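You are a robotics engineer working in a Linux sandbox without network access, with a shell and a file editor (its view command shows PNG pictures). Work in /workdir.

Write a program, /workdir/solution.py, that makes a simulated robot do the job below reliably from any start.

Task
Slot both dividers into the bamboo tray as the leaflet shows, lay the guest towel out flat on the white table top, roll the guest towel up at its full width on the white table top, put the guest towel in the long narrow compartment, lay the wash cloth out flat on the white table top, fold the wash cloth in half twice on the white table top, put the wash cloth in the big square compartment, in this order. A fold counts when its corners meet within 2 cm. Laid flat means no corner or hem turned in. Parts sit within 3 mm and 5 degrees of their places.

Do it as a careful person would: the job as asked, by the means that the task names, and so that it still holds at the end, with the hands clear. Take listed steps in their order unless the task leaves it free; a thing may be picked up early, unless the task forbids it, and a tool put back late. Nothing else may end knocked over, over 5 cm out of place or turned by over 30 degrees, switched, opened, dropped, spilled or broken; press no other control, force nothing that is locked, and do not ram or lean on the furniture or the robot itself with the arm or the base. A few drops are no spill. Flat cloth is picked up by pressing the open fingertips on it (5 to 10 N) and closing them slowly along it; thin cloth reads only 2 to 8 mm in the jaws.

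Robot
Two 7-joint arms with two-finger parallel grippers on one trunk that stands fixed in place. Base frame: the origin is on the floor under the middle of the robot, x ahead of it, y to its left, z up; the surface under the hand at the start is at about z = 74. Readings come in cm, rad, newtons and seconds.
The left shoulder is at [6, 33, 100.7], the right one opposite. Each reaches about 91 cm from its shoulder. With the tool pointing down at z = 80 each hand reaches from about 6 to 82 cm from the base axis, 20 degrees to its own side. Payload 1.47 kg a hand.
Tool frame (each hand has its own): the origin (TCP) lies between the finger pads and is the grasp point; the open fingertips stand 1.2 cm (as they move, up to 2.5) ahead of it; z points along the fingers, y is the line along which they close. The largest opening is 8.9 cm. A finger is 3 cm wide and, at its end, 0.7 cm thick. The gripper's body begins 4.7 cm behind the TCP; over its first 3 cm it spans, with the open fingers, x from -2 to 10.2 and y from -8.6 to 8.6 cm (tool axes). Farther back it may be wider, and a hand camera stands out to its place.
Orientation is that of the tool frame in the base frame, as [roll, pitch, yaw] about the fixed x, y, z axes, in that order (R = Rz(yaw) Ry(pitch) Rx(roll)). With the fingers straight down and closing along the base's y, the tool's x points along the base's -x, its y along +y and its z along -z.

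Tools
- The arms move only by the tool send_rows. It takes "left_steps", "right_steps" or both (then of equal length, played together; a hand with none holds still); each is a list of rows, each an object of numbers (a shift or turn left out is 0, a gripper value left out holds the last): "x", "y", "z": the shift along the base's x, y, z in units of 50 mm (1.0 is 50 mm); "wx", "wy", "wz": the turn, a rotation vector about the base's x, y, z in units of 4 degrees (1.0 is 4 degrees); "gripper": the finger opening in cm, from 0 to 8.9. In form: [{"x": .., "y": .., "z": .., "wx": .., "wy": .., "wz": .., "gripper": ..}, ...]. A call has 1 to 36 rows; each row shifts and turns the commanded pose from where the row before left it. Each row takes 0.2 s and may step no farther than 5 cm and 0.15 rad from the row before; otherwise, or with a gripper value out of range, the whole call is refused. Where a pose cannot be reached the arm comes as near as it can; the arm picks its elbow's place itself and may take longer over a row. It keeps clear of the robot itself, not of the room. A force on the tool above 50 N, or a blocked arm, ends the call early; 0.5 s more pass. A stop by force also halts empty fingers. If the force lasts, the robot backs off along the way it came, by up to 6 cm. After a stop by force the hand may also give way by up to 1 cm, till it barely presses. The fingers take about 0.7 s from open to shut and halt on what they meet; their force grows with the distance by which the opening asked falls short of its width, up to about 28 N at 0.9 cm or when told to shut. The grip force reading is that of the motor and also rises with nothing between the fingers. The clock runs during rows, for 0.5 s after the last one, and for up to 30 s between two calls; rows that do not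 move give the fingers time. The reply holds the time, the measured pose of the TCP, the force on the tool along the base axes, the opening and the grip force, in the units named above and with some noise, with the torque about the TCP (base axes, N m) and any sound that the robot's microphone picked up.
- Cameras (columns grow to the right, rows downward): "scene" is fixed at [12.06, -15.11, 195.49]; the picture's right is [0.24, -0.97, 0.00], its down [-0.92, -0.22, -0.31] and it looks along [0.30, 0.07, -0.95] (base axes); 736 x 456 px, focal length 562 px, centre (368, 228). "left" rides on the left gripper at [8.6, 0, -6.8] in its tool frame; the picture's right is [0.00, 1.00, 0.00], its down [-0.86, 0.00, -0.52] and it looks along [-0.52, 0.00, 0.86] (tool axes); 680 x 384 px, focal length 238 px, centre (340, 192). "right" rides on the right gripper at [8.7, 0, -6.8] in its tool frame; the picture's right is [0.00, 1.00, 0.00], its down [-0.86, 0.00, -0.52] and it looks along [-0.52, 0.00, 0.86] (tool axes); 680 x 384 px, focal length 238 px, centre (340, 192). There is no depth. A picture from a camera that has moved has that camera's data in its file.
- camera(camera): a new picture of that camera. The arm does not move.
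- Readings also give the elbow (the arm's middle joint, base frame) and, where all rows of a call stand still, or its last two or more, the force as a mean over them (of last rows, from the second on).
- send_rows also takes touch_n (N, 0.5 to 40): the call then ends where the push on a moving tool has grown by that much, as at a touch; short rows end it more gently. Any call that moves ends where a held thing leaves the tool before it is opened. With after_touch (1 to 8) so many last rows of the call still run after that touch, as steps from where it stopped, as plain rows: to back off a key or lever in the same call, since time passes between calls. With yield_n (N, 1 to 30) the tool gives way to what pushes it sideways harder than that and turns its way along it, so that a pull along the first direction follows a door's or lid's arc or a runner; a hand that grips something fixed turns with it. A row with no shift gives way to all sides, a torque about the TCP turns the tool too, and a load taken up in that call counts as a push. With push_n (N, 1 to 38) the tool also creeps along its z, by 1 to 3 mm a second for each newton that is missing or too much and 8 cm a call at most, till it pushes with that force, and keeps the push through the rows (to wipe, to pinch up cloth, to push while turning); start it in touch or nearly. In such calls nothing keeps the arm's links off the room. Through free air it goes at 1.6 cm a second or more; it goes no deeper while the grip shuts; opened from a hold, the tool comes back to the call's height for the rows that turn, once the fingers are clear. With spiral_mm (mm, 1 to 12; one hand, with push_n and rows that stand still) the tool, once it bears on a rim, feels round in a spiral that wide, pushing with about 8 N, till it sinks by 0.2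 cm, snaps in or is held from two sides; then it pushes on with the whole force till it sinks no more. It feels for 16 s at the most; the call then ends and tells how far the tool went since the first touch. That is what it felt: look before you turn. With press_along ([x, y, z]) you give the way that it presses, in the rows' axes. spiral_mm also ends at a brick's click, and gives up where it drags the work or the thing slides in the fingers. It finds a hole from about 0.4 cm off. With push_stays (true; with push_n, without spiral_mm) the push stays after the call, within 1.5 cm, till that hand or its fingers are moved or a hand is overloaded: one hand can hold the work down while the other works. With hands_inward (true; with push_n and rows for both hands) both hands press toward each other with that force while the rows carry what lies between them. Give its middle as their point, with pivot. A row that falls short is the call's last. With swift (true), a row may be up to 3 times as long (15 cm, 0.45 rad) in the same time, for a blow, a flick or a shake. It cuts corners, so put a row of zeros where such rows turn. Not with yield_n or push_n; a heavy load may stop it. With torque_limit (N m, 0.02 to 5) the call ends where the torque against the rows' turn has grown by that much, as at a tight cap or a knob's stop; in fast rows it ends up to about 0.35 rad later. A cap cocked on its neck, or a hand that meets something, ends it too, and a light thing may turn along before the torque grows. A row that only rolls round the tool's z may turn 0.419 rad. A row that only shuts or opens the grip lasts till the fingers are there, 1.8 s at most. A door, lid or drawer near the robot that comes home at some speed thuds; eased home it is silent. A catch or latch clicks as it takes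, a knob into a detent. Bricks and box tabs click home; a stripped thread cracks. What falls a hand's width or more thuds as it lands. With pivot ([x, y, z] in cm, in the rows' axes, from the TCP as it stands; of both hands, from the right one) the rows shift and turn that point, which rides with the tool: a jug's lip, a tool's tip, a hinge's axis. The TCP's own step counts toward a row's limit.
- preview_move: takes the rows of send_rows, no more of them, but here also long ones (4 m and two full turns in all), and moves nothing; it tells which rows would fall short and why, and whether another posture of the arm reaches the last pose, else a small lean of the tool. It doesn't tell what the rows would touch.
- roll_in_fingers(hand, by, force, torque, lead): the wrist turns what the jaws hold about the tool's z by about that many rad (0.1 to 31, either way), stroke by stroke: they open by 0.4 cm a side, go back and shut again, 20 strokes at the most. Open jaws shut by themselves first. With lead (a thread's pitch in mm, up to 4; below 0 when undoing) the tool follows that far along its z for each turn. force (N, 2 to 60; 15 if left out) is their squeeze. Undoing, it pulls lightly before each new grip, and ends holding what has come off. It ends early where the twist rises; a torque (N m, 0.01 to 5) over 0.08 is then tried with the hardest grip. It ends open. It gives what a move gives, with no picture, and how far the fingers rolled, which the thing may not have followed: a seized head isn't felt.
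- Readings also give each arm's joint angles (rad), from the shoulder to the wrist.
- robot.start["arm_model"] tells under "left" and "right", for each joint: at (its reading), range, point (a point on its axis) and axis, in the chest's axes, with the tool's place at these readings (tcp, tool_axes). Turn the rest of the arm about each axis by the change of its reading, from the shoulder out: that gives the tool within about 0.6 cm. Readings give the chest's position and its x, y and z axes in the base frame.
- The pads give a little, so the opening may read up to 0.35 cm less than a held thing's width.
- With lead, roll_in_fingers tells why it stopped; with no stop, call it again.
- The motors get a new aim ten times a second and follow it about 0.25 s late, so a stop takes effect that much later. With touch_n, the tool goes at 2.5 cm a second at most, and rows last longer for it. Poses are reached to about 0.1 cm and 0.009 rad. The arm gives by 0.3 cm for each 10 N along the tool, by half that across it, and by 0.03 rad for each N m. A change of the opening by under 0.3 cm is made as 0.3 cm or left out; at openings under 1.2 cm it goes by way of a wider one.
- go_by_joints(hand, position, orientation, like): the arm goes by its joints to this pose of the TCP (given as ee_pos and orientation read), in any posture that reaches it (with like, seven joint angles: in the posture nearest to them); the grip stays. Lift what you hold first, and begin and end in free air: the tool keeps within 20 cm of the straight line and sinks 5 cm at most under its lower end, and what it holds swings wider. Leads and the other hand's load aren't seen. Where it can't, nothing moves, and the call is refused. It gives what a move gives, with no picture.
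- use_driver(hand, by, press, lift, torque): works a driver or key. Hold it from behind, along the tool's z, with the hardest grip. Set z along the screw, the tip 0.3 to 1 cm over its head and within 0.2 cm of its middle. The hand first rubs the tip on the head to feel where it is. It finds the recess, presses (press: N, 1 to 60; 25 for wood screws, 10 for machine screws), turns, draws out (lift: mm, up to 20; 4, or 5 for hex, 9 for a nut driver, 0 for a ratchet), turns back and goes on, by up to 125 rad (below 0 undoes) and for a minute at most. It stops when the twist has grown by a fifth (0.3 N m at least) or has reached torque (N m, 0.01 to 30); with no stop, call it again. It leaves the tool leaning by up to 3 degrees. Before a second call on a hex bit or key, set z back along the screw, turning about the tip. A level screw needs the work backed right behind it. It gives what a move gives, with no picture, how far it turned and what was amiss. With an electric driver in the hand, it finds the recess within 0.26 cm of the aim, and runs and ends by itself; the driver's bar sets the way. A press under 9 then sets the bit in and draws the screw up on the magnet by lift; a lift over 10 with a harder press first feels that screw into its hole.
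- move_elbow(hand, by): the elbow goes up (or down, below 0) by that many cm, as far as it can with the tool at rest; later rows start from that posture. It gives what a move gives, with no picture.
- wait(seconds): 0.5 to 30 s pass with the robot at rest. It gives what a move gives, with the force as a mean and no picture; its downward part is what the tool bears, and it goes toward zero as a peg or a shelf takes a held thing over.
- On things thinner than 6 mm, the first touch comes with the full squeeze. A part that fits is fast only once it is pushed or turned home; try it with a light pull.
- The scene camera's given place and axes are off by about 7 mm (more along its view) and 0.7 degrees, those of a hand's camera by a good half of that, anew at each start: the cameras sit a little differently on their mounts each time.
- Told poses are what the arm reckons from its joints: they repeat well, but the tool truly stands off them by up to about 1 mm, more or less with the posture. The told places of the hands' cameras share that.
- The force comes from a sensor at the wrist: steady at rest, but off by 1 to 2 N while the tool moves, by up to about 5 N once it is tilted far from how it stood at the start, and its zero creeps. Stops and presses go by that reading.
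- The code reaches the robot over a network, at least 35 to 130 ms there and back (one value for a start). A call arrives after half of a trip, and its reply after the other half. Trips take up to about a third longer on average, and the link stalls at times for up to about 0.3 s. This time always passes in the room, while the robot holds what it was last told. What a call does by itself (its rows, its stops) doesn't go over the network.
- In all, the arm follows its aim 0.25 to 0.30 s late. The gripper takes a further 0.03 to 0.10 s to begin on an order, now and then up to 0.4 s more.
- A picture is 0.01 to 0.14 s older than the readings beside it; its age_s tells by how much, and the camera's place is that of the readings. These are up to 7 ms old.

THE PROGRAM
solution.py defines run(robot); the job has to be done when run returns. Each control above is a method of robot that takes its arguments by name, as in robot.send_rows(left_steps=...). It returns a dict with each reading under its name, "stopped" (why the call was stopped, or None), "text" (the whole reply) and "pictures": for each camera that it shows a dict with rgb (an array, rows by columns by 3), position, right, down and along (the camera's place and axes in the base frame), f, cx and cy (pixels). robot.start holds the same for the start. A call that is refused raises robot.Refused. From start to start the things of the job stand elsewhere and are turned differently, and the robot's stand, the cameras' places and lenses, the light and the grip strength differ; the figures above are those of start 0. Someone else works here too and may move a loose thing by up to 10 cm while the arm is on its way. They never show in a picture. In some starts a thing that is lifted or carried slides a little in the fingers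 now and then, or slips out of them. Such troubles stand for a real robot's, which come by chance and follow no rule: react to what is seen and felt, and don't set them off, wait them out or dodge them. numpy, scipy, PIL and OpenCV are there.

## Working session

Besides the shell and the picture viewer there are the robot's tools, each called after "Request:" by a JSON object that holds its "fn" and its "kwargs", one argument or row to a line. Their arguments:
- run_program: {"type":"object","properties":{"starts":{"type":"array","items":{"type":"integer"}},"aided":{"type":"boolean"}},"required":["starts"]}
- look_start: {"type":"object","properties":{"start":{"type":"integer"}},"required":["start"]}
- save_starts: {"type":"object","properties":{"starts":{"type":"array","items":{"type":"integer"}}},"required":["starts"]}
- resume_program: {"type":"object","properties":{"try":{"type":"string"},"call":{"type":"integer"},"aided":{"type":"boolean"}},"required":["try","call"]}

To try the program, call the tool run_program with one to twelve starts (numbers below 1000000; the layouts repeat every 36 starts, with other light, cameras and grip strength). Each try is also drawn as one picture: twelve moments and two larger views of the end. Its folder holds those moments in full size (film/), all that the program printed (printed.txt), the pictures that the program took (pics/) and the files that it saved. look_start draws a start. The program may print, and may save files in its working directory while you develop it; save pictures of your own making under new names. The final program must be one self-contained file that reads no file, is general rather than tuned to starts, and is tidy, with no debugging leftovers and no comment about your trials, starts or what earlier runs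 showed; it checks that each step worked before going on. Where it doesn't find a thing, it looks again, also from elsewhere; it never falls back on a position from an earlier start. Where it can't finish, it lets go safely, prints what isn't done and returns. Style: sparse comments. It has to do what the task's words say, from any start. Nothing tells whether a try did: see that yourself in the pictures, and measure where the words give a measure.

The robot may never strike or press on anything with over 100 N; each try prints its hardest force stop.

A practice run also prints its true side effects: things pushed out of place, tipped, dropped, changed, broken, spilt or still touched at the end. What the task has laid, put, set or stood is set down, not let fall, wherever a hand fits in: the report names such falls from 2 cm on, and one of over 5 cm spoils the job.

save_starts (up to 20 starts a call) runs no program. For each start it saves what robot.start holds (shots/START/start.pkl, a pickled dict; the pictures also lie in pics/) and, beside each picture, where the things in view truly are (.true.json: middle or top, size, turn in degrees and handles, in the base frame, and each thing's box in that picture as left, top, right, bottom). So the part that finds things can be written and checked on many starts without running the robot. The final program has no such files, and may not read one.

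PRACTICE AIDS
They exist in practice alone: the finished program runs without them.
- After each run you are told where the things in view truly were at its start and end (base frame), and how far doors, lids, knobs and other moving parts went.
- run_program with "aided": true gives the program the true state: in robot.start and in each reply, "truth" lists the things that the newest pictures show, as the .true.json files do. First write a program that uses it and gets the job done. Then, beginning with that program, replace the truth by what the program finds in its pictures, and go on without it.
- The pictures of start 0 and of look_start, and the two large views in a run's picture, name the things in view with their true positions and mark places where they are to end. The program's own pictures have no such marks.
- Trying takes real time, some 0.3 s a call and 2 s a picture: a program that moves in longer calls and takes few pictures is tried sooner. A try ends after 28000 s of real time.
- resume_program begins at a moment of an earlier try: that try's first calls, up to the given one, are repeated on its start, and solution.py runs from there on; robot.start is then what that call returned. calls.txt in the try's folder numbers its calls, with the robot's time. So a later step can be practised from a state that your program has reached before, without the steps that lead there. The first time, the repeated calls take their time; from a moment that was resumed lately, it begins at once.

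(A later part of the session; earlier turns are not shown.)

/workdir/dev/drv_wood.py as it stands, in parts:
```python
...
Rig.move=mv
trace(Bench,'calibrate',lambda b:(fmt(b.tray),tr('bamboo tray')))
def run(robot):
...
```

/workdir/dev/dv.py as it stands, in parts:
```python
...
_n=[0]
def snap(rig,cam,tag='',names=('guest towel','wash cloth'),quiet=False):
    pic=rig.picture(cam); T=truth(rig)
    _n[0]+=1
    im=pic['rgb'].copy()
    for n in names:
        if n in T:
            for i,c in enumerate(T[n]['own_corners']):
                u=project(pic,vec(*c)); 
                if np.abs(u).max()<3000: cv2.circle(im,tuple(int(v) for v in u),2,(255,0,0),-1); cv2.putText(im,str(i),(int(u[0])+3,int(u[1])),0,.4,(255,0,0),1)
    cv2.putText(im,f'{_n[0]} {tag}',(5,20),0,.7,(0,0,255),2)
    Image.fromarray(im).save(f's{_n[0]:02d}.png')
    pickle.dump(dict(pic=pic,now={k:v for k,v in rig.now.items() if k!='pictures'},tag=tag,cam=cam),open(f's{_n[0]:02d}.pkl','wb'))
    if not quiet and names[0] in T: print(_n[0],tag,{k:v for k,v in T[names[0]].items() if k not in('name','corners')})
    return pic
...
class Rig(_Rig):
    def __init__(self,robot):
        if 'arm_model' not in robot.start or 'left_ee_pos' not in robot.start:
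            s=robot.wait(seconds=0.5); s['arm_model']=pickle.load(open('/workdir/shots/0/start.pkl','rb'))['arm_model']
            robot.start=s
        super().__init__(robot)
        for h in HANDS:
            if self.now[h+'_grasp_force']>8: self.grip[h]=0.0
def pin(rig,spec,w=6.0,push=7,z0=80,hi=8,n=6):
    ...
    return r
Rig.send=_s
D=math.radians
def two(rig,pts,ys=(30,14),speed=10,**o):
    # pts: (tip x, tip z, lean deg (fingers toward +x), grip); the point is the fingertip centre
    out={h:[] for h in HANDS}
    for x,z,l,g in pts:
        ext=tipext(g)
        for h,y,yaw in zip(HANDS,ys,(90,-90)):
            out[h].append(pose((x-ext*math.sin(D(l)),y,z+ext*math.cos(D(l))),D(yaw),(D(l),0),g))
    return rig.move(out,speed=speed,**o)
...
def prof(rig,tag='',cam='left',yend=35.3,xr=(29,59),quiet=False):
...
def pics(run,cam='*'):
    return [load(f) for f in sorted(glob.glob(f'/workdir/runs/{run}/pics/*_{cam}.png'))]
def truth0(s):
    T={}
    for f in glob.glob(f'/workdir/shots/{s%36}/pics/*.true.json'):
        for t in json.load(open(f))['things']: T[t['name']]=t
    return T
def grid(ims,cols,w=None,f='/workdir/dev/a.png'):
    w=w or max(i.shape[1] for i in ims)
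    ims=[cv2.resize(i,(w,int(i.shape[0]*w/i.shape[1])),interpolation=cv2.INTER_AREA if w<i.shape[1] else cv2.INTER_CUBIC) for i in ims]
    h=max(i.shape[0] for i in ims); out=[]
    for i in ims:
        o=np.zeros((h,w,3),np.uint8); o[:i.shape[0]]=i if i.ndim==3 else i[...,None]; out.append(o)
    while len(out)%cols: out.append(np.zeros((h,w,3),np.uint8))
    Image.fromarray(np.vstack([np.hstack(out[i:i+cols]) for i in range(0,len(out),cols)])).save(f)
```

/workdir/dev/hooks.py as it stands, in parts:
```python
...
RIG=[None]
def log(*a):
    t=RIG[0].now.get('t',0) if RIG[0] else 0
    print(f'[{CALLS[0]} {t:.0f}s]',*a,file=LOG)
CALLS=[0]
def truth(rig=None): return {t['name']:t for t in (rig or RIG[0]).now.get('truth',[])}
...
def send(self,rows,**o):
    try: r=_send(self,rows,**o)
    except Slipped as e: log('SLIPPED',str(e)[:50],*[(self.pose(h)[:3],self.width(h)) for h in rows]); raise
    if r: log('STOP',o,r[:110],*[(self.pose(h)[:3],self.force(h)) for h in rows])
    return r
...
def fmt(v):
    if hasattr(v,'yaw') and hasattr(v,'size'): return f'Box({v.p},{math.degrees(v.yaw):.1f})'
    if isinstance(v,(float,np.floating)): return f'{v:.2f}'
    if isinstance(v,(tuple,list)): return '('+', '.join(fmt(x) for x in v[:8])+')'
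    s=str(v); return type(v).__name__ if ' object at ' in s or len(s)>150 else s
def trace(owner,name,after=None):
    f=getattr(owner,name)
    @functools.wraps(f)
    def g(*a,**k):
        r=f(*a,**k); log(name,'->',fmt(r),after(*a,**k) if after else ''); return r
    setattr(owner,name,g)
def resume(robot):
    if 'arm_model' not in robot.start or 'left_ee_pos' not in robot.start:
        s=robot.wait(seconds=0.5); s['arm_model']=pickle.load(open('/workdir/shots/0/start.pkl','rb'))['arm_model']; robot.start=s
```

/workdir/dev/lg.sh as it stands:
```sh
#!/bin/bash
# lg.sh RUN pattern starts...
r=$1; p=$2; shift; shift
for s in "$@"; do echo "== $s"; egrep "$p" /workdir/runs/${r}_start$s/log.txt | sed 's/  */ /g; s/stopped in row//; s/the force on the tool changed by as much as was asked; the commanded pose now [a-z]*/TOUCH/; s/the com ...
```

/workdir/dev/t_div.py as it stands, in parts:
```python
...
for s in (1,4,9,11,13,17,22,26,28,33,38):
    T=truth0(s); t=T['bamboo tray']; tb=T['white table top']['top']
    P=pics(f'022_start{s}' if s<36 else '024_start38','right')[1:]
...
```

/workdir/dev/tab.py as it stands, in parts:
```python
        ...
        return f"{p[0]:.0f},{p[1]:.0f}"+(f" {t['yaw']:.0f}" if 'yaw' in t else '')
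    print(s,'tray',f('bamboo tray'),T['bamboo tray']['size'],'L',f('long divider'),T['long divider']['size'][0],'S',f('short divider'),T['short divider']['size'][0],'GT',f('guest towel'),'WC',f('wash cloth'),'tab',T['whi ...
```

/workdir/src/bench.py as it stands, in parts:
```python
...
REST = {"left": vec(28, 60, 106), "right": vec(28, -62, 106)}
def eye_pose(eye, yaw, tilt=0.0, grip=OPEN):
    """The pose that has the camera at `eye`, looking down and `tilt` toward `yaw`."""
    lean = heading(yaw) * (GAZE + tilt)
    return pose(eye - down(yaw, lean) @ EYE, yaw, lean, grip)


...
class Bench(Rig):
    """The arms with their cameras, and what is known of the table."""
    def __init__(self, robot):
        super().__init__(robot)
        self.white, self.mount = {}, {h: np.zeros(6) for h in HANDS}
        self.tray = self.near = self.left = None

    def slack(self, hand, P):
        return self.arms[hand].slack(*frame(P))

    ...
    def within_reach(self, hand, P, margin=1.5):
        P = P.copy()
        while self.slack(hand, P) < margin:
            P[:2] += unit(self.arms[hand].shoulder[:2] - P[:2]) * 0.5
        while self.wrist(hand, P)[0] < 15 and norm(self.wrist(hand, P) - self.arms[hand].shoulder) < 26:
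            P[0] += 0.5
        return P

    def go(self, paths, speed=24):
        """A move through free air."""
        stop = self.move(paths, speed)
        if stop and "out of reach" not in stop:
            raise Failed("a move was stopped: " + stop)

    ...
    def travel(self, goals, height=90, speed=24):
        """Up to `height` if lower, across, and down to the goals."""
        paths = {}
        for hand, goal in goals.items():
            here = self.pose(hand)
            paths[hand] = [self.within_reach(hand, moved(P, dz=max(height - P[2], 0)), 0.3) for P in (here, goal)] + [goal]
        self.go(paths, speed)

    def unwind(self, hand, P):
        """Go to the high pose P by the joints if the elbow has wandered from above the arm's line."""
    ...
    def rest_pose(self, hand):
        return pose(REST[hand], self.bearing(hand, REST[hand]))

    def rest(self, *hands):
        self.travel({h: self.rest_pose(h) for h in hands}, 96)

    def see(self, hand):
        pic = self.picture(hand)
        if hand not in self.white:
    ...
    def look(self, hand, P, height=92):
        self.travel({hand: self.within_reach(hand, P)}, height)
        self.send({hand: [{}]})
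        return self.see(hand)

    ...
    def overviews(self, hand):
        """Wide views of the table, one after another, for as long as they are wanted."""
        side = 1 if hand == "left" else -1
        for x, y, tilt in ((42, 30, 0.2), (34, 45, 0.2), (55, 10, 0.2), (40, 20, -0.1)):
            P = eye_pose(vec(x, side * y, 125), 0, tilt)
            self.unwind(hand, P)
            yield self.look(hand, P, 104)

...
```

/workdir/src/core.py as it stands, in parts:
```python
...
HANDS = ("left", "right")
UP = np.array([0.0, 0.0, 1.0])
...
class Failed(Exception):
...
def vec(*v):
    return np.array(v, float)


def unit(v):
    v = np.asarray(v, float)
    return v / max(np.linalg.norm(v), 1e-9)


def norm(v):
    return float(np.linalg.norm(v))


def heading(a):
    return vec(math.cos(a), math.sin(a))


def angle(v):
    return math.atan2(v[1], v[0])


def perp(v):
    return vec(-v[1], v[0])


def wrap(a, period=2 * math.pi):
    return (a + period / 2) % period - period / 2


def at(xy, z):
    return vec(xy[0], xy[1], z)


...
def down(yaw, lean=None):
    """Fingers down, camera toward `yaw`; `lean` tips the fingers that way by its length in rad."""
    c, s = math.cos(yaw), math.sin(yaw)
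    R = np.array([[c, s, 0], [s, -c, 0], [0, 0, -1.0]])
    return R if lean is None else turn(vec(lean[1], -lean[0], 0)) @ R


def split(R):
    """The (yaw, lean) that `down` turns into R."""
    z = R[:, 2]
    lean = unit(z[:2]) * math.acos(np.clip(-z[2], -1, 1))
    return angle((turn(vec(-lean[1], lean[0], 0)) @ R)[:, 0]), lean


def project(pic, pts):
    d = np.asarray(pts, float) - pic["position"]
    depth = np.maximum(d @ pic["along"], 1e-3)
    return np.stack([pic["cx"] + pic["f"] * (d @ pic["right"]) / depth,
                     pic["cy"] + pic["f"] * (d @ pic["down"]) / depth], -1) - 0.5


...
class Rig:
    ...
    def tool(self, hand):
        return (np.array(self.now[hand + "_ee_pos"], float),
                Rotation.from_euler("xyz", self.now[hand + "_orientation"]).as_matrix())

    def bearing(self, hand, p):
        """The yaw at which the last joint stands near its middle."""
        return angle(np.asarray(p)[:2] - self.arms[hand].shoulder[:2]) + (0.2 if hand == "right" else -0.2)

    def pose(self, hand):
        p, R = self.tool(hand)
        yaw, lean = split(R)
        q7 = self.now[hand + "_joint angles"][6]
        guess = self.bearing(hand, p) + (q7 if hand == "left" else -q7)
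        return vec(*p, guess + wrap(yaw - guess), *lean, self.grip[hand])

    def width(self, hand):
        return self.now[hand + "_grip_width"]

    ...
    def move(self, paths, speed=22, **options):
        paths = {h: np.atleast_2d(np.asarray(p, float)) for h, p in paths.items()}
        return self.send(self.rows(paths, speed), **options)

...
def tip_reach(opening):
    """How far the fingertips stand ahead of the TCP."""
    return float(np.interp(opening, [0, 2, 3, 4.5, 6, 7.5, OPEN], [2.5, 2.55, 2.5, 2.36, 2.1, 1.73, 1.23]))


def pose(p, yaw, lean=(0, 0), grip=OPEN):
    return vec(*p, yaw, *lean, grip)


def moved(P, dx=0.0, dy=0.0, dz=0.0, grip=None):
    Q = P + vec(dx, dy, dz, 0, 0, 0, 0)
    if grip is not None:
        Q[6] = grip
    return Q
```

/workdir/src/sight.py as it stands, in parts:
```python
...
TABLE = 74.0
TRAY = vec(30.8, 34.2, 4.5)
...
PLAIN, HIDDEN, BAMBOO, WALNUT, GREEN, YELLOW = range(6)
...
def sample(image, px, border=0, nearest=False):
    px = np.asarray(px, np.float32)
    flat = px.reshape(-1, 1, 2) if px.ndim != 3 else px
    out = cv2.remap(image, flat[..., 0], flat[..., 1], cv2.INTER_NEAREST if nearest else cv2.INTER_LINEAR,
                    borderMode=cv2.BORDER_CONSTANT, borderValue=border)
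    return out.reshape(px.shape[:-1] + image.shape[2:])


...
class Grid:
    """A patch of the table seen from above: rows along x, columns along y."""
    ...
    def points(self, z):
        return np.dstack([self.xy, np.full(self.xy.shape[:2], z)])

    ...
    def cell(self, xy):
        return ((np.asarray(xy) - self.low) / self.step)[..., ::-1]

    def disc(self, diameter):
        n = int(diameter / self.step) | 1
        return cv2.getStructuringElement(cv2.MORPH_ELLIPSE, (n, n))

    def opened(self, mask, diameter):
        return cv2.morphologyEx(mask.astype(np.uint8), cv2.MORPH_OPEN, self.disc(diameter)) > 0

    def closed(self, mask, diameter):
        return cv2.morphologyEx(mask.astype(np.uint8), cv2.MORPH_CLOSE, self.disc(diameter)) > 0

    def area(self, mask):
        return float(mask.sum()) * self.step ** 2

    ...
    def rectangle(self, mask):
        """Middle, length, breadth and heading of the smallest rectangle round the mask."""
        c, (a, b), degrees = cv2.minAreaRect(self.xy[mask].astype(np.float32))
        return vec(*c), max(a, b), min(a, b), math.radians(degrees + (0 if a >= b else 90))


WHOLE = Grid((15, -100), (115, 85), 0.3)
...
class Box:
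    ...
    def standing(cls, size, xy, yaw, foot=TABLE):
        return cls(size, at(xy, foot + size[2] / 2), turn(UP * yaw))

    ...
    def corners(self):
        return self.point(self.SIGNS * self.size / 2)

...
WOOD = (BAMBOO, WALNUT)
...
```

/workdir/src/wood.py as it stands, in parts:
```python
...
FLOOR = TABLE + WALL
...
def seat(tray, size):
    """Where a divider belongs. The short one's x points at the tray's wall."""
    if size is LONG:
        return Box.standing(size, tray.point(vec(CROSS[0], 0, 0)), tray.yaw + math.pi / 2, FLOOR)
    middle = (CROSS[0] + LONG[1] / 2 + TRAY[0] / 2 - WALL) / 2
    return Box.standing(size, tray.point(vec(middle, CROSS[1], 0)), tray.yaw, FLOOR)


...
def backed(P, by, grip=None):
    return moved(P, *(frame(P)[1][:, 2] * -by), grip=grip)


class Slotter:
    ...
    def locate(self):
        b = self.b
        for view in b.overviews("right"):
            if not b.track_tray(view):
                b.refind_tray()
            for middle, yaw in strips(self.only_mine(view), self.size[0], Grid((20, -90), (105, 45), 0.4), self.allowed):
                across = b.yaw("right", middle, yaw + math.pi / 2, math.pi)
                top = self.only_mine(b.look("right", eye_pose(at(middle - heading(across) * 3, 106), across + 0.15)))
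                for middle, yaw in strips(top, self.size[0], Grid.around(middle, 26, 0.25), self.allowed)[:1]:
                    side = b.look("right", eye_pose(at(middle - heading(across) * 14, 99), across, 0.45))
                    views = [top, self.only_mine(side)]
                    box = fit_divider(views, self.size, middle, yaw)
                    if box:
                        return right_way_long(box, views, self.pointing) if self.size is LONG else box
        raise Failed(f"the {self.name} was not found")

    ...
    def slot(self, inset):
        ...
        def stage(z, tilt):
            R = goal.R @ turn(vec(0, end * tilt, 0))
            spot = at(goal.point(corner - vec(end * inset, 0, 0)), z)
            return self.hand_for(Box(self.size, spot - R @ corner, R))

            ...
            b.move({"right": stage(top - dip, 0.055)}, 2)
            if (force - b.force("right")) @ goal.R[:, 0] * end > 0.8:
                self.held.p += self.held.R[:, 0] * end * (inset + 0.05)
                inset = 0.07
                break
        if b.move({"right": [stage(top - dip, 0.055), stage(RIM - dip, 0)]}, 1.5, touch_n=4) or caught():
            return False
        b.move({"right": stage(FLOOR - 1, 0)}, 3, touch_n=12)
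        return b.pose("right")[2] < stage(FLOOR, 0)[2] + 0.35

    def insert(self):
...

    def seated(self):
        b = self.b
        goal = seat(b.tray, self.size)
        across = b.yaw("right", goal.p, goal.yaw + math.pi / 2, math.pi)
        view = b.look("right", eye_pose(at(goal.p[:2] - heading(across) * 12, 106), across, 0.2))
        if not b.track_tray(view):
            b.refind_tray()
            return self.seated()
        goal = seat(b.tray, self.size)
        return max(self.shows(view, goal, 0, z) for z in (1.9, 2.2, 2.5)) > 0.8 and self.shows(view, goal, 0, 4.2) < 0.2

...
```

```bash
cd /workdir; python3 - <<'E'
s=open('src/wood.py').read()
s=s.replace("stage(FLOOR, 0)[2] + 0.35","stage(FLOOR, 0)[2] + 1.2")
s=s.replace('''    def seated(self):
        b = self.b
        goal = seat(b.tray, self.size)
''','''    def seated(self):
        """Press on its top to feel that it is right down, and look."""
        b = self.b
        goal = seat(b.tray, self.size)
        P = pose(at(goal.p, FLOOR + self.size[2] + tip_reach(0)), b.pose("right")[3], grip=0)
        b.go({"right": [moved(P, dz=4), moved(P, dz=4), moved(P, dz=1.5)]}, 10)
        b.move({"right": moved(P, dz=-1)}, 2, touch_n=12)
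        if abs(b.pose("right")[2] - P[2]) > 0.35:
            return False
''')
open('src/wood.py','w').write(s)
E
cat > /tmp/t.py <<'E'
import sys; sys.path.insert(0,'/workdir/dev')
from dv import *
from sight import *
ims=[]; S=2.0
def uv(p): return (int((80-p[1])*S),int((112-p[0])*S))
for s in range(36):
    T=truth0(s); im=np.full((int(95*S),int(135*S),3),60,np.uint8)
    tb=T['white table top']['top']
    cv2.rectangle(im,uv((tb[0]-34,tb[1]-69)),uv((tb[0]+34,tb[1]+69)),(230,230,230),-1)
    for n,c in (('bamboo tray',(200,140,40)),('divider rack',(160,80,20)),('leaflet',(150,150,255))):
        if n in T:
            t=T[n]; b=Box.standing(vec(*t['size']),t['centre'],D(t['yaw'])); cv2.fillConvexPoly(im,cv2.convexHull(np.array([uv(p) for p in b.corners()])),c)
    for n,c in (('guest towel',(0,150,0)),('wash cloth',(220,200,0))):
        if n in T: cv2.fillConvexPoly(im,cv2.convexHull(np.array([uv(p) for p in T[n]['corners']+T[n]['own_corners']])),c)
    for r in (72,84): cv2.circle(im,uv((6,-33)),int(r*S),(255,0,0),1)
    cv2.circle(im,uv((6,33)),int(72*S),(0,0,255),1)
    cv2.putText(im,f'{s} {tb[0]:.0f},{tb[1]:.0f}',(2,14),0,.5,(255,0,255),2)
    ims.append(im)
grid(ims,6,240)
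E
python3 /tmp/t.py
```

```text
(no output)
```

View /workdir/dev/a.png

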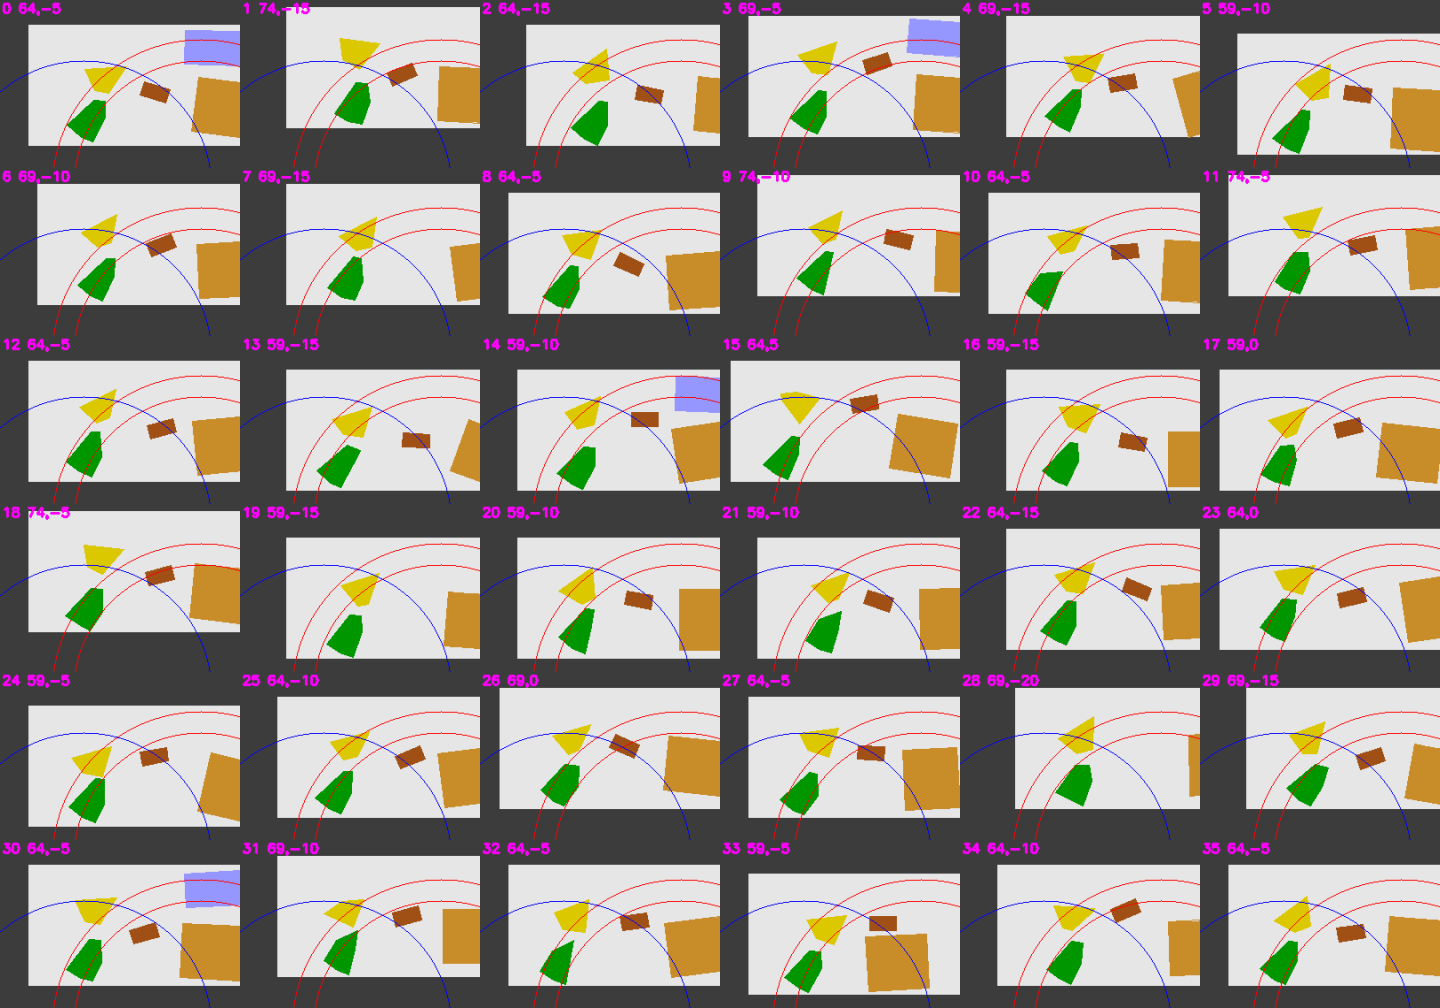

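```bash
cd /workdir; cat > src/cloth.py <<'E'
from wood import *

# ---------------------------------------------------------------- cloth, as seen

LYING = TABLE + 0.35


class Corner:
    def __init__(self, index, xy, sides, runs):
        self.index, self.xy, self.sides, self.runs = index, xy, sides, runs
        self.inward = unit(sides[0] + sides[1])
        self.angle = math.acos(np.clip(sides[0] @ sides[1], -1, 1))
        self.quality = math.exp(-((self.angle - 1.45) / 0.6) ** 2) * (0.4 + 0.06 * sum(min(r, 5) for r in runs))


class Shape:
    """The outline of a cloth on the table."""

    STEP = 0.25

    def __init__(self, grid, mask):
        self.grid, self.mask = grid, mask
        self.area, self.middle = grid.area(mask), grid.xy[mask].mean(0)
        ring = max(cv2.findContours(mask.astype(np.uint8), cv2.RETR_EXTERNAL, cv2.CHAIN_APPROX_NONE)[0], key=len)[:, 0]
        ring = ndimage.gaussian_filter1d(grid.xy[ring[:, 1], ring[:, 0]], 1.5, axis=0, mode="wrap")
        ring = np.vstack([ring, ring[:1]])
        s = np.r_[0, np.cumsum(np.linalg.norm(np.diff(ring, axis=0), axis=1))]
        t = np.arange(0, s[-1], self.STEP)
        self.ring = np.stack([np.interp(t, s, ring[:, k]) for k in (0, 1)], 1)
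        if cv2.contourArea(self.ring.astype(np.float32), True) < 0:
            self.ring = self.ring[::-1]
        self.corners = self.find_corners()

    @classmethod
    def of(cls, views, kind, grid=Grid((18, -60), (108, 85), 0.2)):
        seen = [v.kinds(grid.points(LYING)) for v in views]
        mask = np.any([k == kind for k in seen], 0) & np.all([(k == kind) | (k == HIDDEN) for k in seen], 0)
        pieces = grid.pieces(ndimage.binary_fill_holes(grid.opened(grid.closed(mask, 1.0), 0.6)), 30)
        return cls(grid, pieces[0]) if pieces else None

    def stretch(self, start, count):
        return self.ring[(start + np.sign(count) * np.arange(abs(count) + 1)) % len(self.ring)]

    def find_corners(self):
        ahead, behind = (np.roll(self.ring, k, 0) - self.ring for k in (-12, 12))
        bend = (np.arctan2(behind[:, 1], behind[:, 0]) - np.arctan2(ahead[:, 1], ahead[:, 0])) % (2 * math.pi)
        corners = []
        for i in np.flatnonzero((bend < 2.3) & (bend == ndimage.minimum_filter1d(bend, 25, mode="wrap"))):
            sides, runs = [], []
            for way in (1, -1):
                line = self.stretch(i, way * 170)
                side = unit(line[14] - line[3])
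                bent = [np.abs((line[3:k] - line[3]) @ perp(unit(line[k] - line[3]))).max() > 0.25 + 0.008 * k
                        for k in range(8, 170, 4)]
                sides.append(side)
                runs.append(1.0 + (bent + [True]).index(True))
            corners.append(Corner(i, self.ring[i], sides, runs))
        return corners

    def bulge(self, a, b):
        """How far the outline from corner a on to corner b strays from a straight line."""
        line = self.stretch(a.index, (b.index - a.index) % len(self.ring))
        return float(np.abs((line - a.xy) @ perp(unit(b.xy - a.xy))).max())

    def core(self):
        depth = ndimage.distance_transform_edt(self.mask)
        return self.grid.xy[np.unravel_index(depth.argmax(), depth.shape)]


# ---------------------------------------------------------------- cloth, as handled

class Pinch:
    """Where the jaws close on a cloth, and the line along which they do."""

    def __init__(self, xy, across, corner=None):
        self.xy, self.across, self.corner = xy, across, corner


class Cloth:
    def __init__(self, bench, kind, size, name):
        self.b, self.kind, self.size, self.name = bench, kind, size, name
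        self.place = None
        self.yaws = {}

    # -- looking

    def look(self):
        b = self.b
        b.rest("right")
        for _ in range(3):
            if self.place is None:
                self.place = self.search()
            eye = at(self.place - vec(6, 0), TABLE + 46)
            P = b.within_reach("left", eye_pose(eye, 0, 0.08))
            b.unwind("left", P)
            self.view = b.look("left", P)
            shape = Shape.of([self.view], self.kind)
            if shape and norm(shape.middle - self.place) < 9:
                self.place = shape.middle
                return shape
            self.place = shape.middle if shape else None
        raise Failed(f"the {self.name} was lost from sight")

    def search(self):
        for hand in HANDS:
            for view in self.b.overviews(hand):
                shape = Shape.of([view], self.kind)
                if shape:
                    return shape.middle
            self.b.rest(hand)
        raise Failed(f"the {self.name} was not found")

    # -- fingertips

    def tip(self, hand):
        p, R = self.b.tool(hand)
        return p + R[:, 2] * tip_reach(self.b.grip[hand])

    def reaching(self, hand, tip, yaw, lean=(0, 0), grip=0, way=None):
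        """The pose with the fingertips at `tip`, leaning along `way` as far as the reach demands."""
        b = self.b
        away = unit((tip - b.arms[hand].shoulder)[:2])
        way = away if way is None else way * np.sign(way @ away)
        for extra in np.arange(0, 1.5, 0.03):
            tilt = np.asarray(lean) + way * extra
            P = pose(tip - down(yaw, tilt)[:, 2] * tip_reach(grip), yaw, tilt, grip)
            if b.slack(hand, P) > 1.5:
                break
        return P

    def pinch_pose(self, hand, pinch, yaw, height=0.0, grip=6.0):
        return self.reaching(hand, at(pinch.xy, TABLE + height), yaw, grip=grip, way=perp(pinch.across))

    def close_on(self, poses):
        """Down till the fingertips touch, and shut them along the cloth."""
        b = self.b
        for hand, P in poses.items():
            b.move({hand: moved(P, dz=-0.5)}, touch_n=3)
        b.send({h: [{"gripper": float(g)} for g in (P[6], *np.linspace(P[6], 0, 7), 0)] for h, P in poses.items()},
               push_n=6)

    def holding(self, *hands):
        return all(self.b.width(h) > 0.12 for h in hands)

    def release(self, hands, opening=5.0):
        b = self.b
        paths = {}
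        for hand in hands:
            P = b.pose(hand)
            paths[hand] = [moved(P, grip=g) for g in (opening / 2, opening, opening)] + \
                [b.within_reach(hand, backed(P, 7, opening), 0.3)]
        b.go(paths, 14)

    def slide(self, goal):
        """Draw the heap across the table to `goal` with the left hand."""
        b = self.b
        for _ in range(4):
            shape = self.look()
            if norm(shape.middle - goal) < 5:
                return
            spot = shape.core()
            yaw = b.bearing("left", spot) + 0.2
            pinch = Pinch(spot, perp(heading(yaw)))
            b.travel({"left": self.pinch_pose("left", pinch, yaw, 6)}, 88)
            self.close_on({"left": self.pinch_pose("left", pinch, yaw)})
            end = spot + goal - shape.middle
            b.go({"left": [self.reaching("left", at(spot + (end - spot) * t, TABLE + 1.5), yaw)
                           for t in np.linspace(0, 1, 5)]}, 14)
            self.release(["left"])
            self.place = goal
            return

    # -- both hands

    def grips(self, shape):
        """Ways to take the cloth by two corners, the most promising first."""
        b, options = self.b, []
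        for first in shape.corners:
            for second in shape.corners:
                span = norm(second.xy - first.xy)
                if span < 15:
                    continue
                along = unit(second.xy - first.xy)
                score = first.quality + second.quality + 0.01 * span
                if shape.bulge(first, second) < 1.5 and span > 0.8 * self.size[0]:
                    inward = perp(along)
                    pinches = [Pinch(c.xy + inward * 1.5 + along * s * 2.0, inward, c) for c, s in ((first, 1), (second, -1))]
                    score += 1.5 * (abs(span - self.size[0]) < 3) + 0.7 * (abs(span - self.size[1]) < 3)
                else:
                    pinches = [Pinch(c.xy + c.inward * 2.0, c.inward, c) for c in (first, second)]
                for order in (pinches, pinches[::-1]):
                    swing = wrap(math.pi / 2 - angle(order[0].xy - order[1].xy))
                    yaws = [self.camera_side(h, p, other, swing) for h, p, other in zip(HANDS, order, order[::-1])]
                    lean = max(norm(self.pinch_pose(h, p, y, 5)[4:6]) for h, p, y in zip(HANDS, order, yaws))
                    if abs(swing) < 1.65:
                        options.append((score - 0.15 * abs(swing) - lean - 2 * (lean > 0.5), lean,
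                                        dict(zip(HANDS, order)), dict(zip(HANDS, yaws))))
        return sorted(options, key=lambda o: -o[0])

    def camera_side(self, hand, pinch, other, swing):
        """Of the two yaws that close along the pinch's line, the one that keeps the camera outward."""
        b = self.b

        def cost(yaw):
            twist = max(abs(yaw - b.bearing(hand, pinch.xy)), abs(yaw + swing - b.bearing(hand, vec(50, 15))))
            return heading(yaw) @ unit(other.xy - pinch.xy) + 5 * max(twist - 2.4, 0)

        return min((b.yaw(hand, pinch.xy, angle(pinch.across) + s * math.pi / 2) for s in (1, -1)), key=cost)

    def take(self, pinches, yaws):
        b = self.b
        b.travel({h: self.pinch_pose(h, pinches[h], yaws[h], 5) for h in HANDS}, 92)
        self.close_on({h: self.pinch_pose(h, pinches[h], yaws[h]) for h in HANDS})
        line = angle(self.tip("left") - self.tip("right"))
        self.line = math.pi / 2 + wrap(line - math.pi / 2)
        self.yaws = {h: yaws[h] - self.line for h in HANDS}
        b.go({h: self.reaching(h, self.tip(h) + UP * 4, yaws[h]) for h in HANDS}, 10)
        return self.holding(*HANDS)

    def span(self):
        return norm((self.tip("left") - self.tip("right"))[:2])

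    def carry(self, stations, span=None, line=math.pi / 2, speed=16):
        """Move both held corners so that the point between them passes these (x, y, z, lean along x)."""
        left, right = self.tip("left"), self.tip("right")
        state = vec(*(left + right) / 2, 0, self.span(), self.line)
        paths = {h: [] for h in HANDS}
        for station in stations:
            goal = vec(*station, span or state[4], line)
            count = int(max(norm((goal - state)[:3]) / 6, abs(goal[5] - state[5]) / 0.25)) + 1
            for s in np.linspace(state, goal, count + 1)[1:]:
                for hand, side in zip(HANDS, (0.5, -0.5)):
                    tip = s[:3] + at(heading(s[5]), 0) * side * s[4]
                    paths[hand].append(self.reaching(hand, tip, self.yaws[hand] + s[5], (s[3], 0)))
            state = goal
        self.line = line
        self.b.go(paths, speed)

    def pull_taut(self):
        b = self.b
        out = at(unit((self.tip("left") - self.tip("right"))[:2]), 0) * (math.hypot(*self.size) + 2 - self.span()) / 2
        b.move({"left": moved(b.pose("left"), *out), "right": moved(b.pose("right"), *-out)}, 5, touch_n=3)
        return self.span() - 0.4

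    def hang(self, span):
        """About how far the cloth hangs below the hands."""
        return min(self.size[0] * self.size[1] / (span + 4), self.size[1] + 3) - 2

    def lay(self, span, toward):
        b = self.b
        y, drop = b.lane + max(span + 4, self.size[0]) / 2, self.hang(span)
        high = TABLE + drop + 4
        if toward:
            end = b.front + 1.5
            self.carry([(end + drop + 5, y, high, 0)], span)
            self.carry([(end + 4, y, TABLE + 3, 0), (end, y, TABLE + 0.9, 0)], span, speed=12)
        else:
            start = b.front + 1
            self.carry([(start, y, high, 0)], span)
            self.carry([(start + drop + 3, y, TABLE + 3, 0), (start + drop + 6, y, TABLE + 1.5, 0)], span, speed=12)
        self.release(HANDS)
        self.place = vec(b.front + drop / 2 + 2, y)

    def is_flat(self, shape):
        middle, length, breadth, yaw = shape.grid.rectangle(shape.mask)
        corners = [middle + heading(yaw) * length * i + perp(heading(yaw)) * breadth * j
                   for i in (-0.5, 0.5) for j in (-0.5, 0.5)]
        gap = max(np.linalg.norm(shape.ring - c, axis=1).min() for c in corners)
        return shape.area > 0.95 * self.size[0] * self.size[1] and gap < 2

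    def flatten(self):
        b = self.b
        toward = False
        for _ in range(6):
            shape = self.look()
            if self.is_flat(shape):
                return shape
            options = self.grips(shape)
            if not options or options[0][1] > 0.5:
                self.slide(vec(b.front + 15, b.lane + 15))
                continue
            if not self.take(*options[0][2:]):
                self.release(HANDS)
                continue
            self.carry([(b.front + 14, b.lane + 18, TABLE + self.size[1] - 2, 0)])
            span = self.pull_taut()
            toward = not toward and abs(span - self.size[0] + 4.5) < 3
            self.lay(span, toward)
        raise Failed(f"the {self.name} does not lie flat")
E
python3 - <<'E'
s=open('/workdir/src/bench.py').read()
s=s.replace("self.tray = self.near = self.left = None","self.tray = self.near = self.left = self.front = self.lane = None")
s=s.replace('''    def rest(self, *hands):
        self.travel({h: self.rest_pose(h) for h in hands}, 96)
''','''    def rest(self, *hands):
        goals = {h: self.rest_pose(h) for h in hands if norm(self.pose(h)[:3] - REST[h]) > 1}
        if goals:
            self.travel(goals, 96)
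''')
s+='''
    def find_lane(self):
        """The free strip of the table that both hands reach best: its near end and its right side."""
        self.rest("right")
        kinds = next(self.overviews("left")).kinds(WHOLE.points(TABLE + 1))
        cloth = ndimage.binary_dilation(WHOLE.opened(kinds >= GREEN, 1.5), WHOLE.disc(4))
        x, y = WHOLE.xy[..., 0], WHOLE.xy[..., 1]
        self.front = max(self.near + 4.5, 31)
        wood = np.isin(kinds, WOOD) & ~cloth & (x > self.near) & (x < self.front + 48) & (y < self.left - 40)
        wood = np.any(WHOLE.pieces(wood, 4) + [wood & False], 0)
        self.lane = np.max((y + np.where(x < self.front + 24, 7.5, 3.5))[wood], initial=-13)
'''
open('/workdir/src/bench.py','w').write(s)
E
cat > dev/clothlog.py <<'E'
from hooks import *
from cloth import *
import cloth, os
from PIL import Image
def T(c): return truth().get(c.name)
N=[0]
def label(c,xy):
    t=c.true
    if not t: return '?'
    d=[norm(vec(*k[:2])-xy) for k in t['own_corners']]; i=int(np.argmin(d))
    return f'{i}@{d[i]:.1f}' if d[i]<4 else '-'
def draw(c,shape,extra=None):
    g=Grid((RIG[0].near-4,shape.middle[1]-30),(RIG[0].near+56,shape.middle[1]+30),0.16)
    im=sample(c.view.pic['rgb'],project(c.view.pic,g.points(LYING))); im=np.clip(im*(200/np.percentile(im,85)),0,255).astype(np.uint8)[::-1,::-1].copy()
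    def uv(p): q=g.cell(p[:2]); return (int(im.shape[1]-q[0]),int(im.shape[0]-q[1]))
    for k in shape.corners: cv2.circle(im,uv(k.xy),int(2+5*k.quality),(0,0,255),1)
    if c.true:
        for i,k in enumerate(c.true['own_corners']): cv2.putText(im,str(i),uv(vec(*k)),0,.5,(255,0,0),2); cv2.circle(im,uv(vec(*k)),2,(255,0,0),-1)
    for h,p in (extra or {}).items(): cv2.line(im,uv(p.xy-p.across*3),uv(p.xy+p.across*3),(255,0,255) if h=='left' else (0,255,255),2)
    cv2.putText(im,f'{N[0]} c{CALLS[0]} a{shape.area/c.size[0]/c.size[1]:.2f} o{c.true and c.true.get("lies_open")}',(3,14),0,.5,(0,0,0),2)
    Image.fromarray(im).save(f'v{N[0]:02d}.png')
_look=Cloth.look
def look(c,*a,**k):
    s=_look(c,*a,**k); c.true=T(c); c.shape=s; N[0]+=1; draw(c,s)
    pickle.dump(dict(pic=c.view.pic,true=c.true,white=c.b.white['left'],kind=c.kind,front=c.b.front,lane=c.b.lane),open(f'v{N[0]:02d}.pkl','wb'))
    log('look',N[0],c.name,f'area {s.area:.0f}',c.true and c.true.get('lies_open'),fmt(s.grid.rectangle(s.mask)[1:3])); return s
Cloth.look=look
_take=Cloth.take
def take(c,p,y,*a):
    draw(c,c.shape,p); r=_take(c,p,y,*a); log('take',r,[(label(c,p[h].corner.xy) if p[h].corner else 'hem',c.b.width(h)) for h in p]); return r
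Cloth.take=take
W=lambda c,*a:(a,[c.b.width(h) for h in HANDS])
trace(Cloth,'pull_taut',W); trace(Cloth,'lay',W); trace(Bench,'find_lane',lambda b:(b.near,b.left,b.front,b.lane))
def prepared(robot):
    resume(robot); b=Bench(robot); RIG[0]=b
    from dv import truth0
    t=truth0(int(os.getcwd().split('start')[-1])); tb=t['white table top']['top']; b.near,b.left=tb[0]-35.2,tb[1]+70.3
    b.tray=Box.standing(TRAY,t['bamboo tray']['centre'],math.radians(t['bamboo tray']['yaw']))
    for h in HANDS:
        if b.now[h+'_grasp_force']>8: b.grip[h]=0.0
    return b
E
sed -i 's/^Rig.send=_s$/Rig.send=_s/' dev/dv.py; cat > dev/vs.py <<'E'
import sys,glob; sys.path.insert(0,'/workdir/dev')
from dv import *
# vs.py cols width pattern...
fs=[f for p in sys.argv[3:] for f in sorted(glob.glob('/workdir/runs/'+p))]
ims=[]
for f in fs:
    im=np.array(Image.open(f).convert('RGB')); cv2.putText(im,f.split('start')[-1].split('/')[0],(3,im.shape[0]-5),0,.7,(255,0,255),2); ims.append(im)
grid(ims,int(sys.argv[1]),int(sys.argv[2])); print(len(ims))
E
cat > solution.py <<'E'
import sys; sys.path[:0]=['/workdir/dev']
from clothlog import *
def run(robot):
    b=prepared(robot)
    try:
        b.find_lane()
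        towel,wash=Cloth(b,GREEN,vec(27,40),'guest towel'),Cloth(b,YELLOW,vec(26,26),'wash cloth')
        wash.slide(vec(min(b.near+50,84),b.left-15))
        towel.flatten(); print('OK')
    except (Failed,Slipped) as e: print('FAILED',e); log('FAILED',e)
E
```

```text
(no output)
```

Request:
{"fn": "resume_program", "kwargs": {
  "try": "runs/025_start76",
  "call": 117,
  "aided": true
}}

```text
start 76: the program ran to its end; ended at 305 s after 54 calls; force stops 0; side effects: none; picture: runs/029_start76/film.png
truly, at the start (base frame, cm): bamboo tray middle [54.8, -59.0, 76.2], turned -75.0 degrees; long divider middle [67.0, -10.5, 76.9], turned -80.0 degrees; short divider middle [62.4, -11.3, 76.9], turned -80.0 degrees; guest towel middle [48.7, 22.0, 76.2], its own corners [[37.5, 18.1, 74.5], [51.7, 12.2, 76.8], [61.2, 11.9, 74.4], [40.8, 24.8, 78.7]], 28% lying open; white table top top [69.0, -15.0, 74.0], turned -90.0 degrees; long narrow compartment top [52.2, -49.3, 74.6], turned -75.0 degrees; wash cloth middle [76.2, 11.2, 76.0], its own corners [[81.3, -0.6, 74.3], [78.8, 12.7, 74.2], [79.7, 21.6, 74.3], [65.2, 7.1, 74.8]], 32% lying open; big square compartment top [49.9, -65.6, 74.6], turned -75.0 degrees; divider rack middle [65.0, -11.6, 74.9], turned -80.0 degrees
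truly, at the end (base frame, cm): bamboo tray middle [54.9, -59.0, 76.2], turned -75.0 degrees; long divider middle [53.7, -54.5, 77.1], turned 15.0 degrees; short divider middle [59.9, -62.9, 77.1], turned 105.0 degrees; guest towel middle [69.6, 18.1, 74.4], its own corners [[50.7, 32.5, 74.3], [50.1, 4.7, 74.8], [88.9, 3.9, 74.3], [88.1, 31.2, 76.2]], 98% lying open; white table top top [69.0, -15.0, 74.0], turned -90.0 degrees; long narrow compartment top [52.3, -49.2, 74.6], turned -75.0 degrees; wash cloth middle [83.9, 39.4, 75.6], its own corners [[84.0, 26.2, 74.3], [87.1, 39.6, 74.3], [86.1, 50.7, 74.3], [75.4, 33.6, 74.8]], 36% lying open; big square compartment top [49.9, -65.5, 74.6], turned -75.0 degrees
OK
```

```bash
cd /workdir; W=150 dev/lg.sh 029 '.' 76 | grep -v "touch_n': 3"; python3 dev/vs.py 4 330 '029_start76/v*.png'
```

```text
== 76
[4 179s] find_lane (33.8, 55.3, 38.3, np.float64(3.1999999999990933))
[10 185s] look 1 wash cloth area 247 0.32 (22.07, 17.85)
[21 210s] look 2 guest towel area 299 0.28 (25.76, 17.66)
[26 227s] take True [('-', 0.68), ('2@0.4', 0.33)]
[28 233s] pull_taut -> 23.94 ((), [0.55, 0.33])
[31 245s] lay ((23.944563995268663, np.True_), [4.95, 5.0])
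[37 257s] look 3 guest towel area 923 0.86 (39.13, 27.41)
[42 274s] take True [('3@1.3', 0.47), ('2@0.8', 0.75)]
[44 279s] pull_taut -> 22.53 ((), [0.47, 0.75])
[47 292s] lay ((22.53276447658568, False), [4.95, 5.0])
[54 305s] look 4 guest towel area 1059 0.98 (38.95, 27.78)
4
```

View /workdir/dev/a.png

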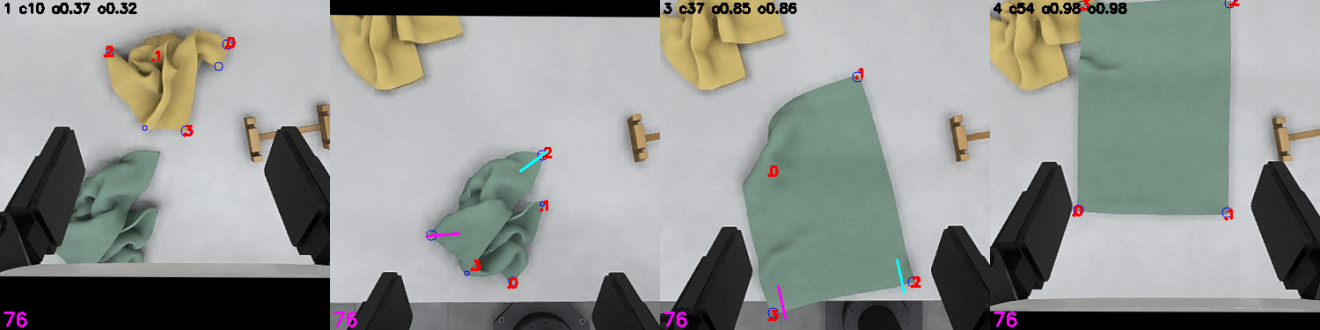

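```bash
cd /workdir; cp solution.py dev/drv_flat.py; cat > solution.py <<'E'
import sys; sys.path.insert(0,'/workdir/dev')
from dv import *
def tumble(rig,xn,b,l0=8,shut=2.6,ahead=3.0):
    g=min(b+2.2,8.9); c=xn+b/2+.2
    two(rig,[(c,80,l0,g),(c,75.7,l0,g)],speed=15)
    pts=[(c,75.7-.7*t,l0,g+(shut-g)*t) for t in np.linspace(0,1,7)[1:]]
    two(rig,pts+[pts[-1]]*2,speed=15); prof(rig,'grip',xr=(30,54))
    x=c+ahead-4.7
    two(rig,[(c-.5,75.6,-15,shut),(x,75.9,-45,shut)],speed=8); prof(rig,'over',xr=(30,54))
    two(rig,[(x,76.1,-45,shut+1.2),(x,76.1,-45,shut+1.2),(x+3,77.5,-45,shut+1.2)],speed=6)
    two(rig,[(x+4.5,80,-25,shut+1.2),(x+4,82,0,5)],speed=12)
def run(robot):
    rig=Rig(robot); t0=time.time()
    x=38.45
    for b in (6.3,6.5,6.7):
        tumble(rig,x,b,ahead=4.7)
        x=side(rig,42,'done'); print(x)
    rig.move({'left':pose((46,24,100),0,(.54,0)),'right':pose((40,-15,100),0)})
    snap(rig,'left')
E
```

```text
(no output)
```

Request:
{"fn": "resume_program", "kwargs": {
  "try": "runs/019_start0",
  "call": 81,
  "aided": true
}}

```text
start 0: the program ran to its end; ended at 272 s after 32 calls; force stops 0; side effects: none; picture: runs/030_start0/film.png
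truly, at the start (base frame, cm): bamboo tray middle [51.0, -46.8, 76.2], turned 173.0 degrees; long divider middle [62.0, -7.1, 76.9], turned -108.0 degrees; short divider middle [57.7, -5.6, 76.9], turned -108.0 degrees; guest towel middle [42.9, 31.3, 76.1], its own corners [[31.7, 27.8, 74.5], [45.3, 20.8, 76.9], [54.7, 21.0, 74.8], [34.2, 34.5, 78.6]], 29% lying open; white table top top [64.0, -5.0, 74.0], turned -90.0 degrees; long narrow compartment top [61.0, -47.9, 74.6], turned 173.0 degrees; wash cloth middle [69.7, 21.9, 76.0], its own corners [[74.3, 9.0, 74.3], [72.3, 23.0, 74.3], [72.8, 32.5, 74.3], [59.4, 19.0, 74.8]], 32% lying open; big square compartment top [46.8, -39.7, 74.6], turned 173.0 degrees; divider rack middle [59.8, -7.1, 74.9], turned -108.0 degrees; leaflet middle [84.8, -44.9, 87.3], turned -91.0 degrees
truly, at the end (base frame, cm): bamboo tray middle [51.0, -46.8, 76.2], turned 173.0 degrees; long divider middle [62.0, -7.1, 76.9], turned -108.0 degrees; short divider middle [57.7, -5.6, 76.9], turned -108.0 degrees; guest towel middle [45.6, 20.9, 75.0], its own corners [[59.2, 6.2, 74.7], [60.3, 33.7, 74.8], [40.8, 35.3, 77.0], [41.7, 8.4, 75.2]], 57% lying open; white table top top [64.0, -5.0, 74.0], turned -90.0 degrees; long narrow compartment top [61.0, -47.9, 74.6], turned 173.0 degrees; wash cloth middle [87.0, 50.3, 75.8], its own corners [[84.6, 39.0, 74.8], [89.4, 47.2, 74.3], [91.9, 59.1, 74.3], [79.8, 43.4, 74.7]], 36% lying open; big square compartment top [46.8, -39.7, 74.6], turned 173.0 degrees; divider rack middle [59.8, -7.1, 74.9], turned -108.0 degrees
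1 grip 78.6 [(59.4, 74.7), (60.9, 74.8), (44.0, 75.9), (42.9, 75.2)] {'lies_open': 0.54} 2.64
2 over 79.0 [(59.3, 74.7), (60.1, 74.8), (43.3, 75.4), (42.5, 75.0)] {'lies_open': 0.52} 2.56
STOP 223.1 right hand out of reach, approached as far as the arm can
3 done 77.5 [(59.3, 74.8), (60.2, 74.8), (41.9, 76.3), (42.7, 75.2)] {'lies_open': 0.57} 8.88
37.899999999999665
4 grip 78.2 [(59.4, 74.8), (60.2, 74.8), (43.4, 75.6), (42.7, 75.1)] {'lies_open': 0.54} 2.48
5 over 78.6 [(59.2, 74.7), (60.3, 74.8), (43.0, 75.1), (42.1, 74.9)] {'lies_open': 0.52} 2.44
STOP 242.5 right hand out of reach, approached as far as the arm can
6 done 77.5 [(59.2, 74.7), (60.3, 74.8), (40.8, 76.8), (41.8, 75.2)] {'lies_open': 0.58} 8.88
37.64999999999968
7 grip 78.3 [(59.2, 74.8), (60.3, 74.8), (42.9, 75.5), (42.2, 75.1)] {'lies_open': 0.54} 2.48
8 over 78.5 [(59.2, 74.7), (60.3, 74.8), (42.6, 75.4), (41.6, 74.9)] {'lies_open': 0.53} 2.4
STOP 262.5 right hand out of reach, approached as far as the arm can
9 done 77.6 [(59.2, 74.7), (60.3, 74.8), (40.8, 77.0), (41.7, 75.2)] {'lies_open': 0.57} 8.88
37.899999999999665
10  {'centre': [45.6, 20.9, 75.0], 'top_z': 77.6, 'own_corners': [[59.2, 6.2, 74.7], [60.3, 33.7, 74.8], [40.8, 35.3, 77.0], [41.7, 8.4, 75.2]], 'lies_open': 0.57}
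```

```bash
cd /workdir; python3 dev/vs.py 3 480 '030_start0/s0*.png'
```

```text
9
```

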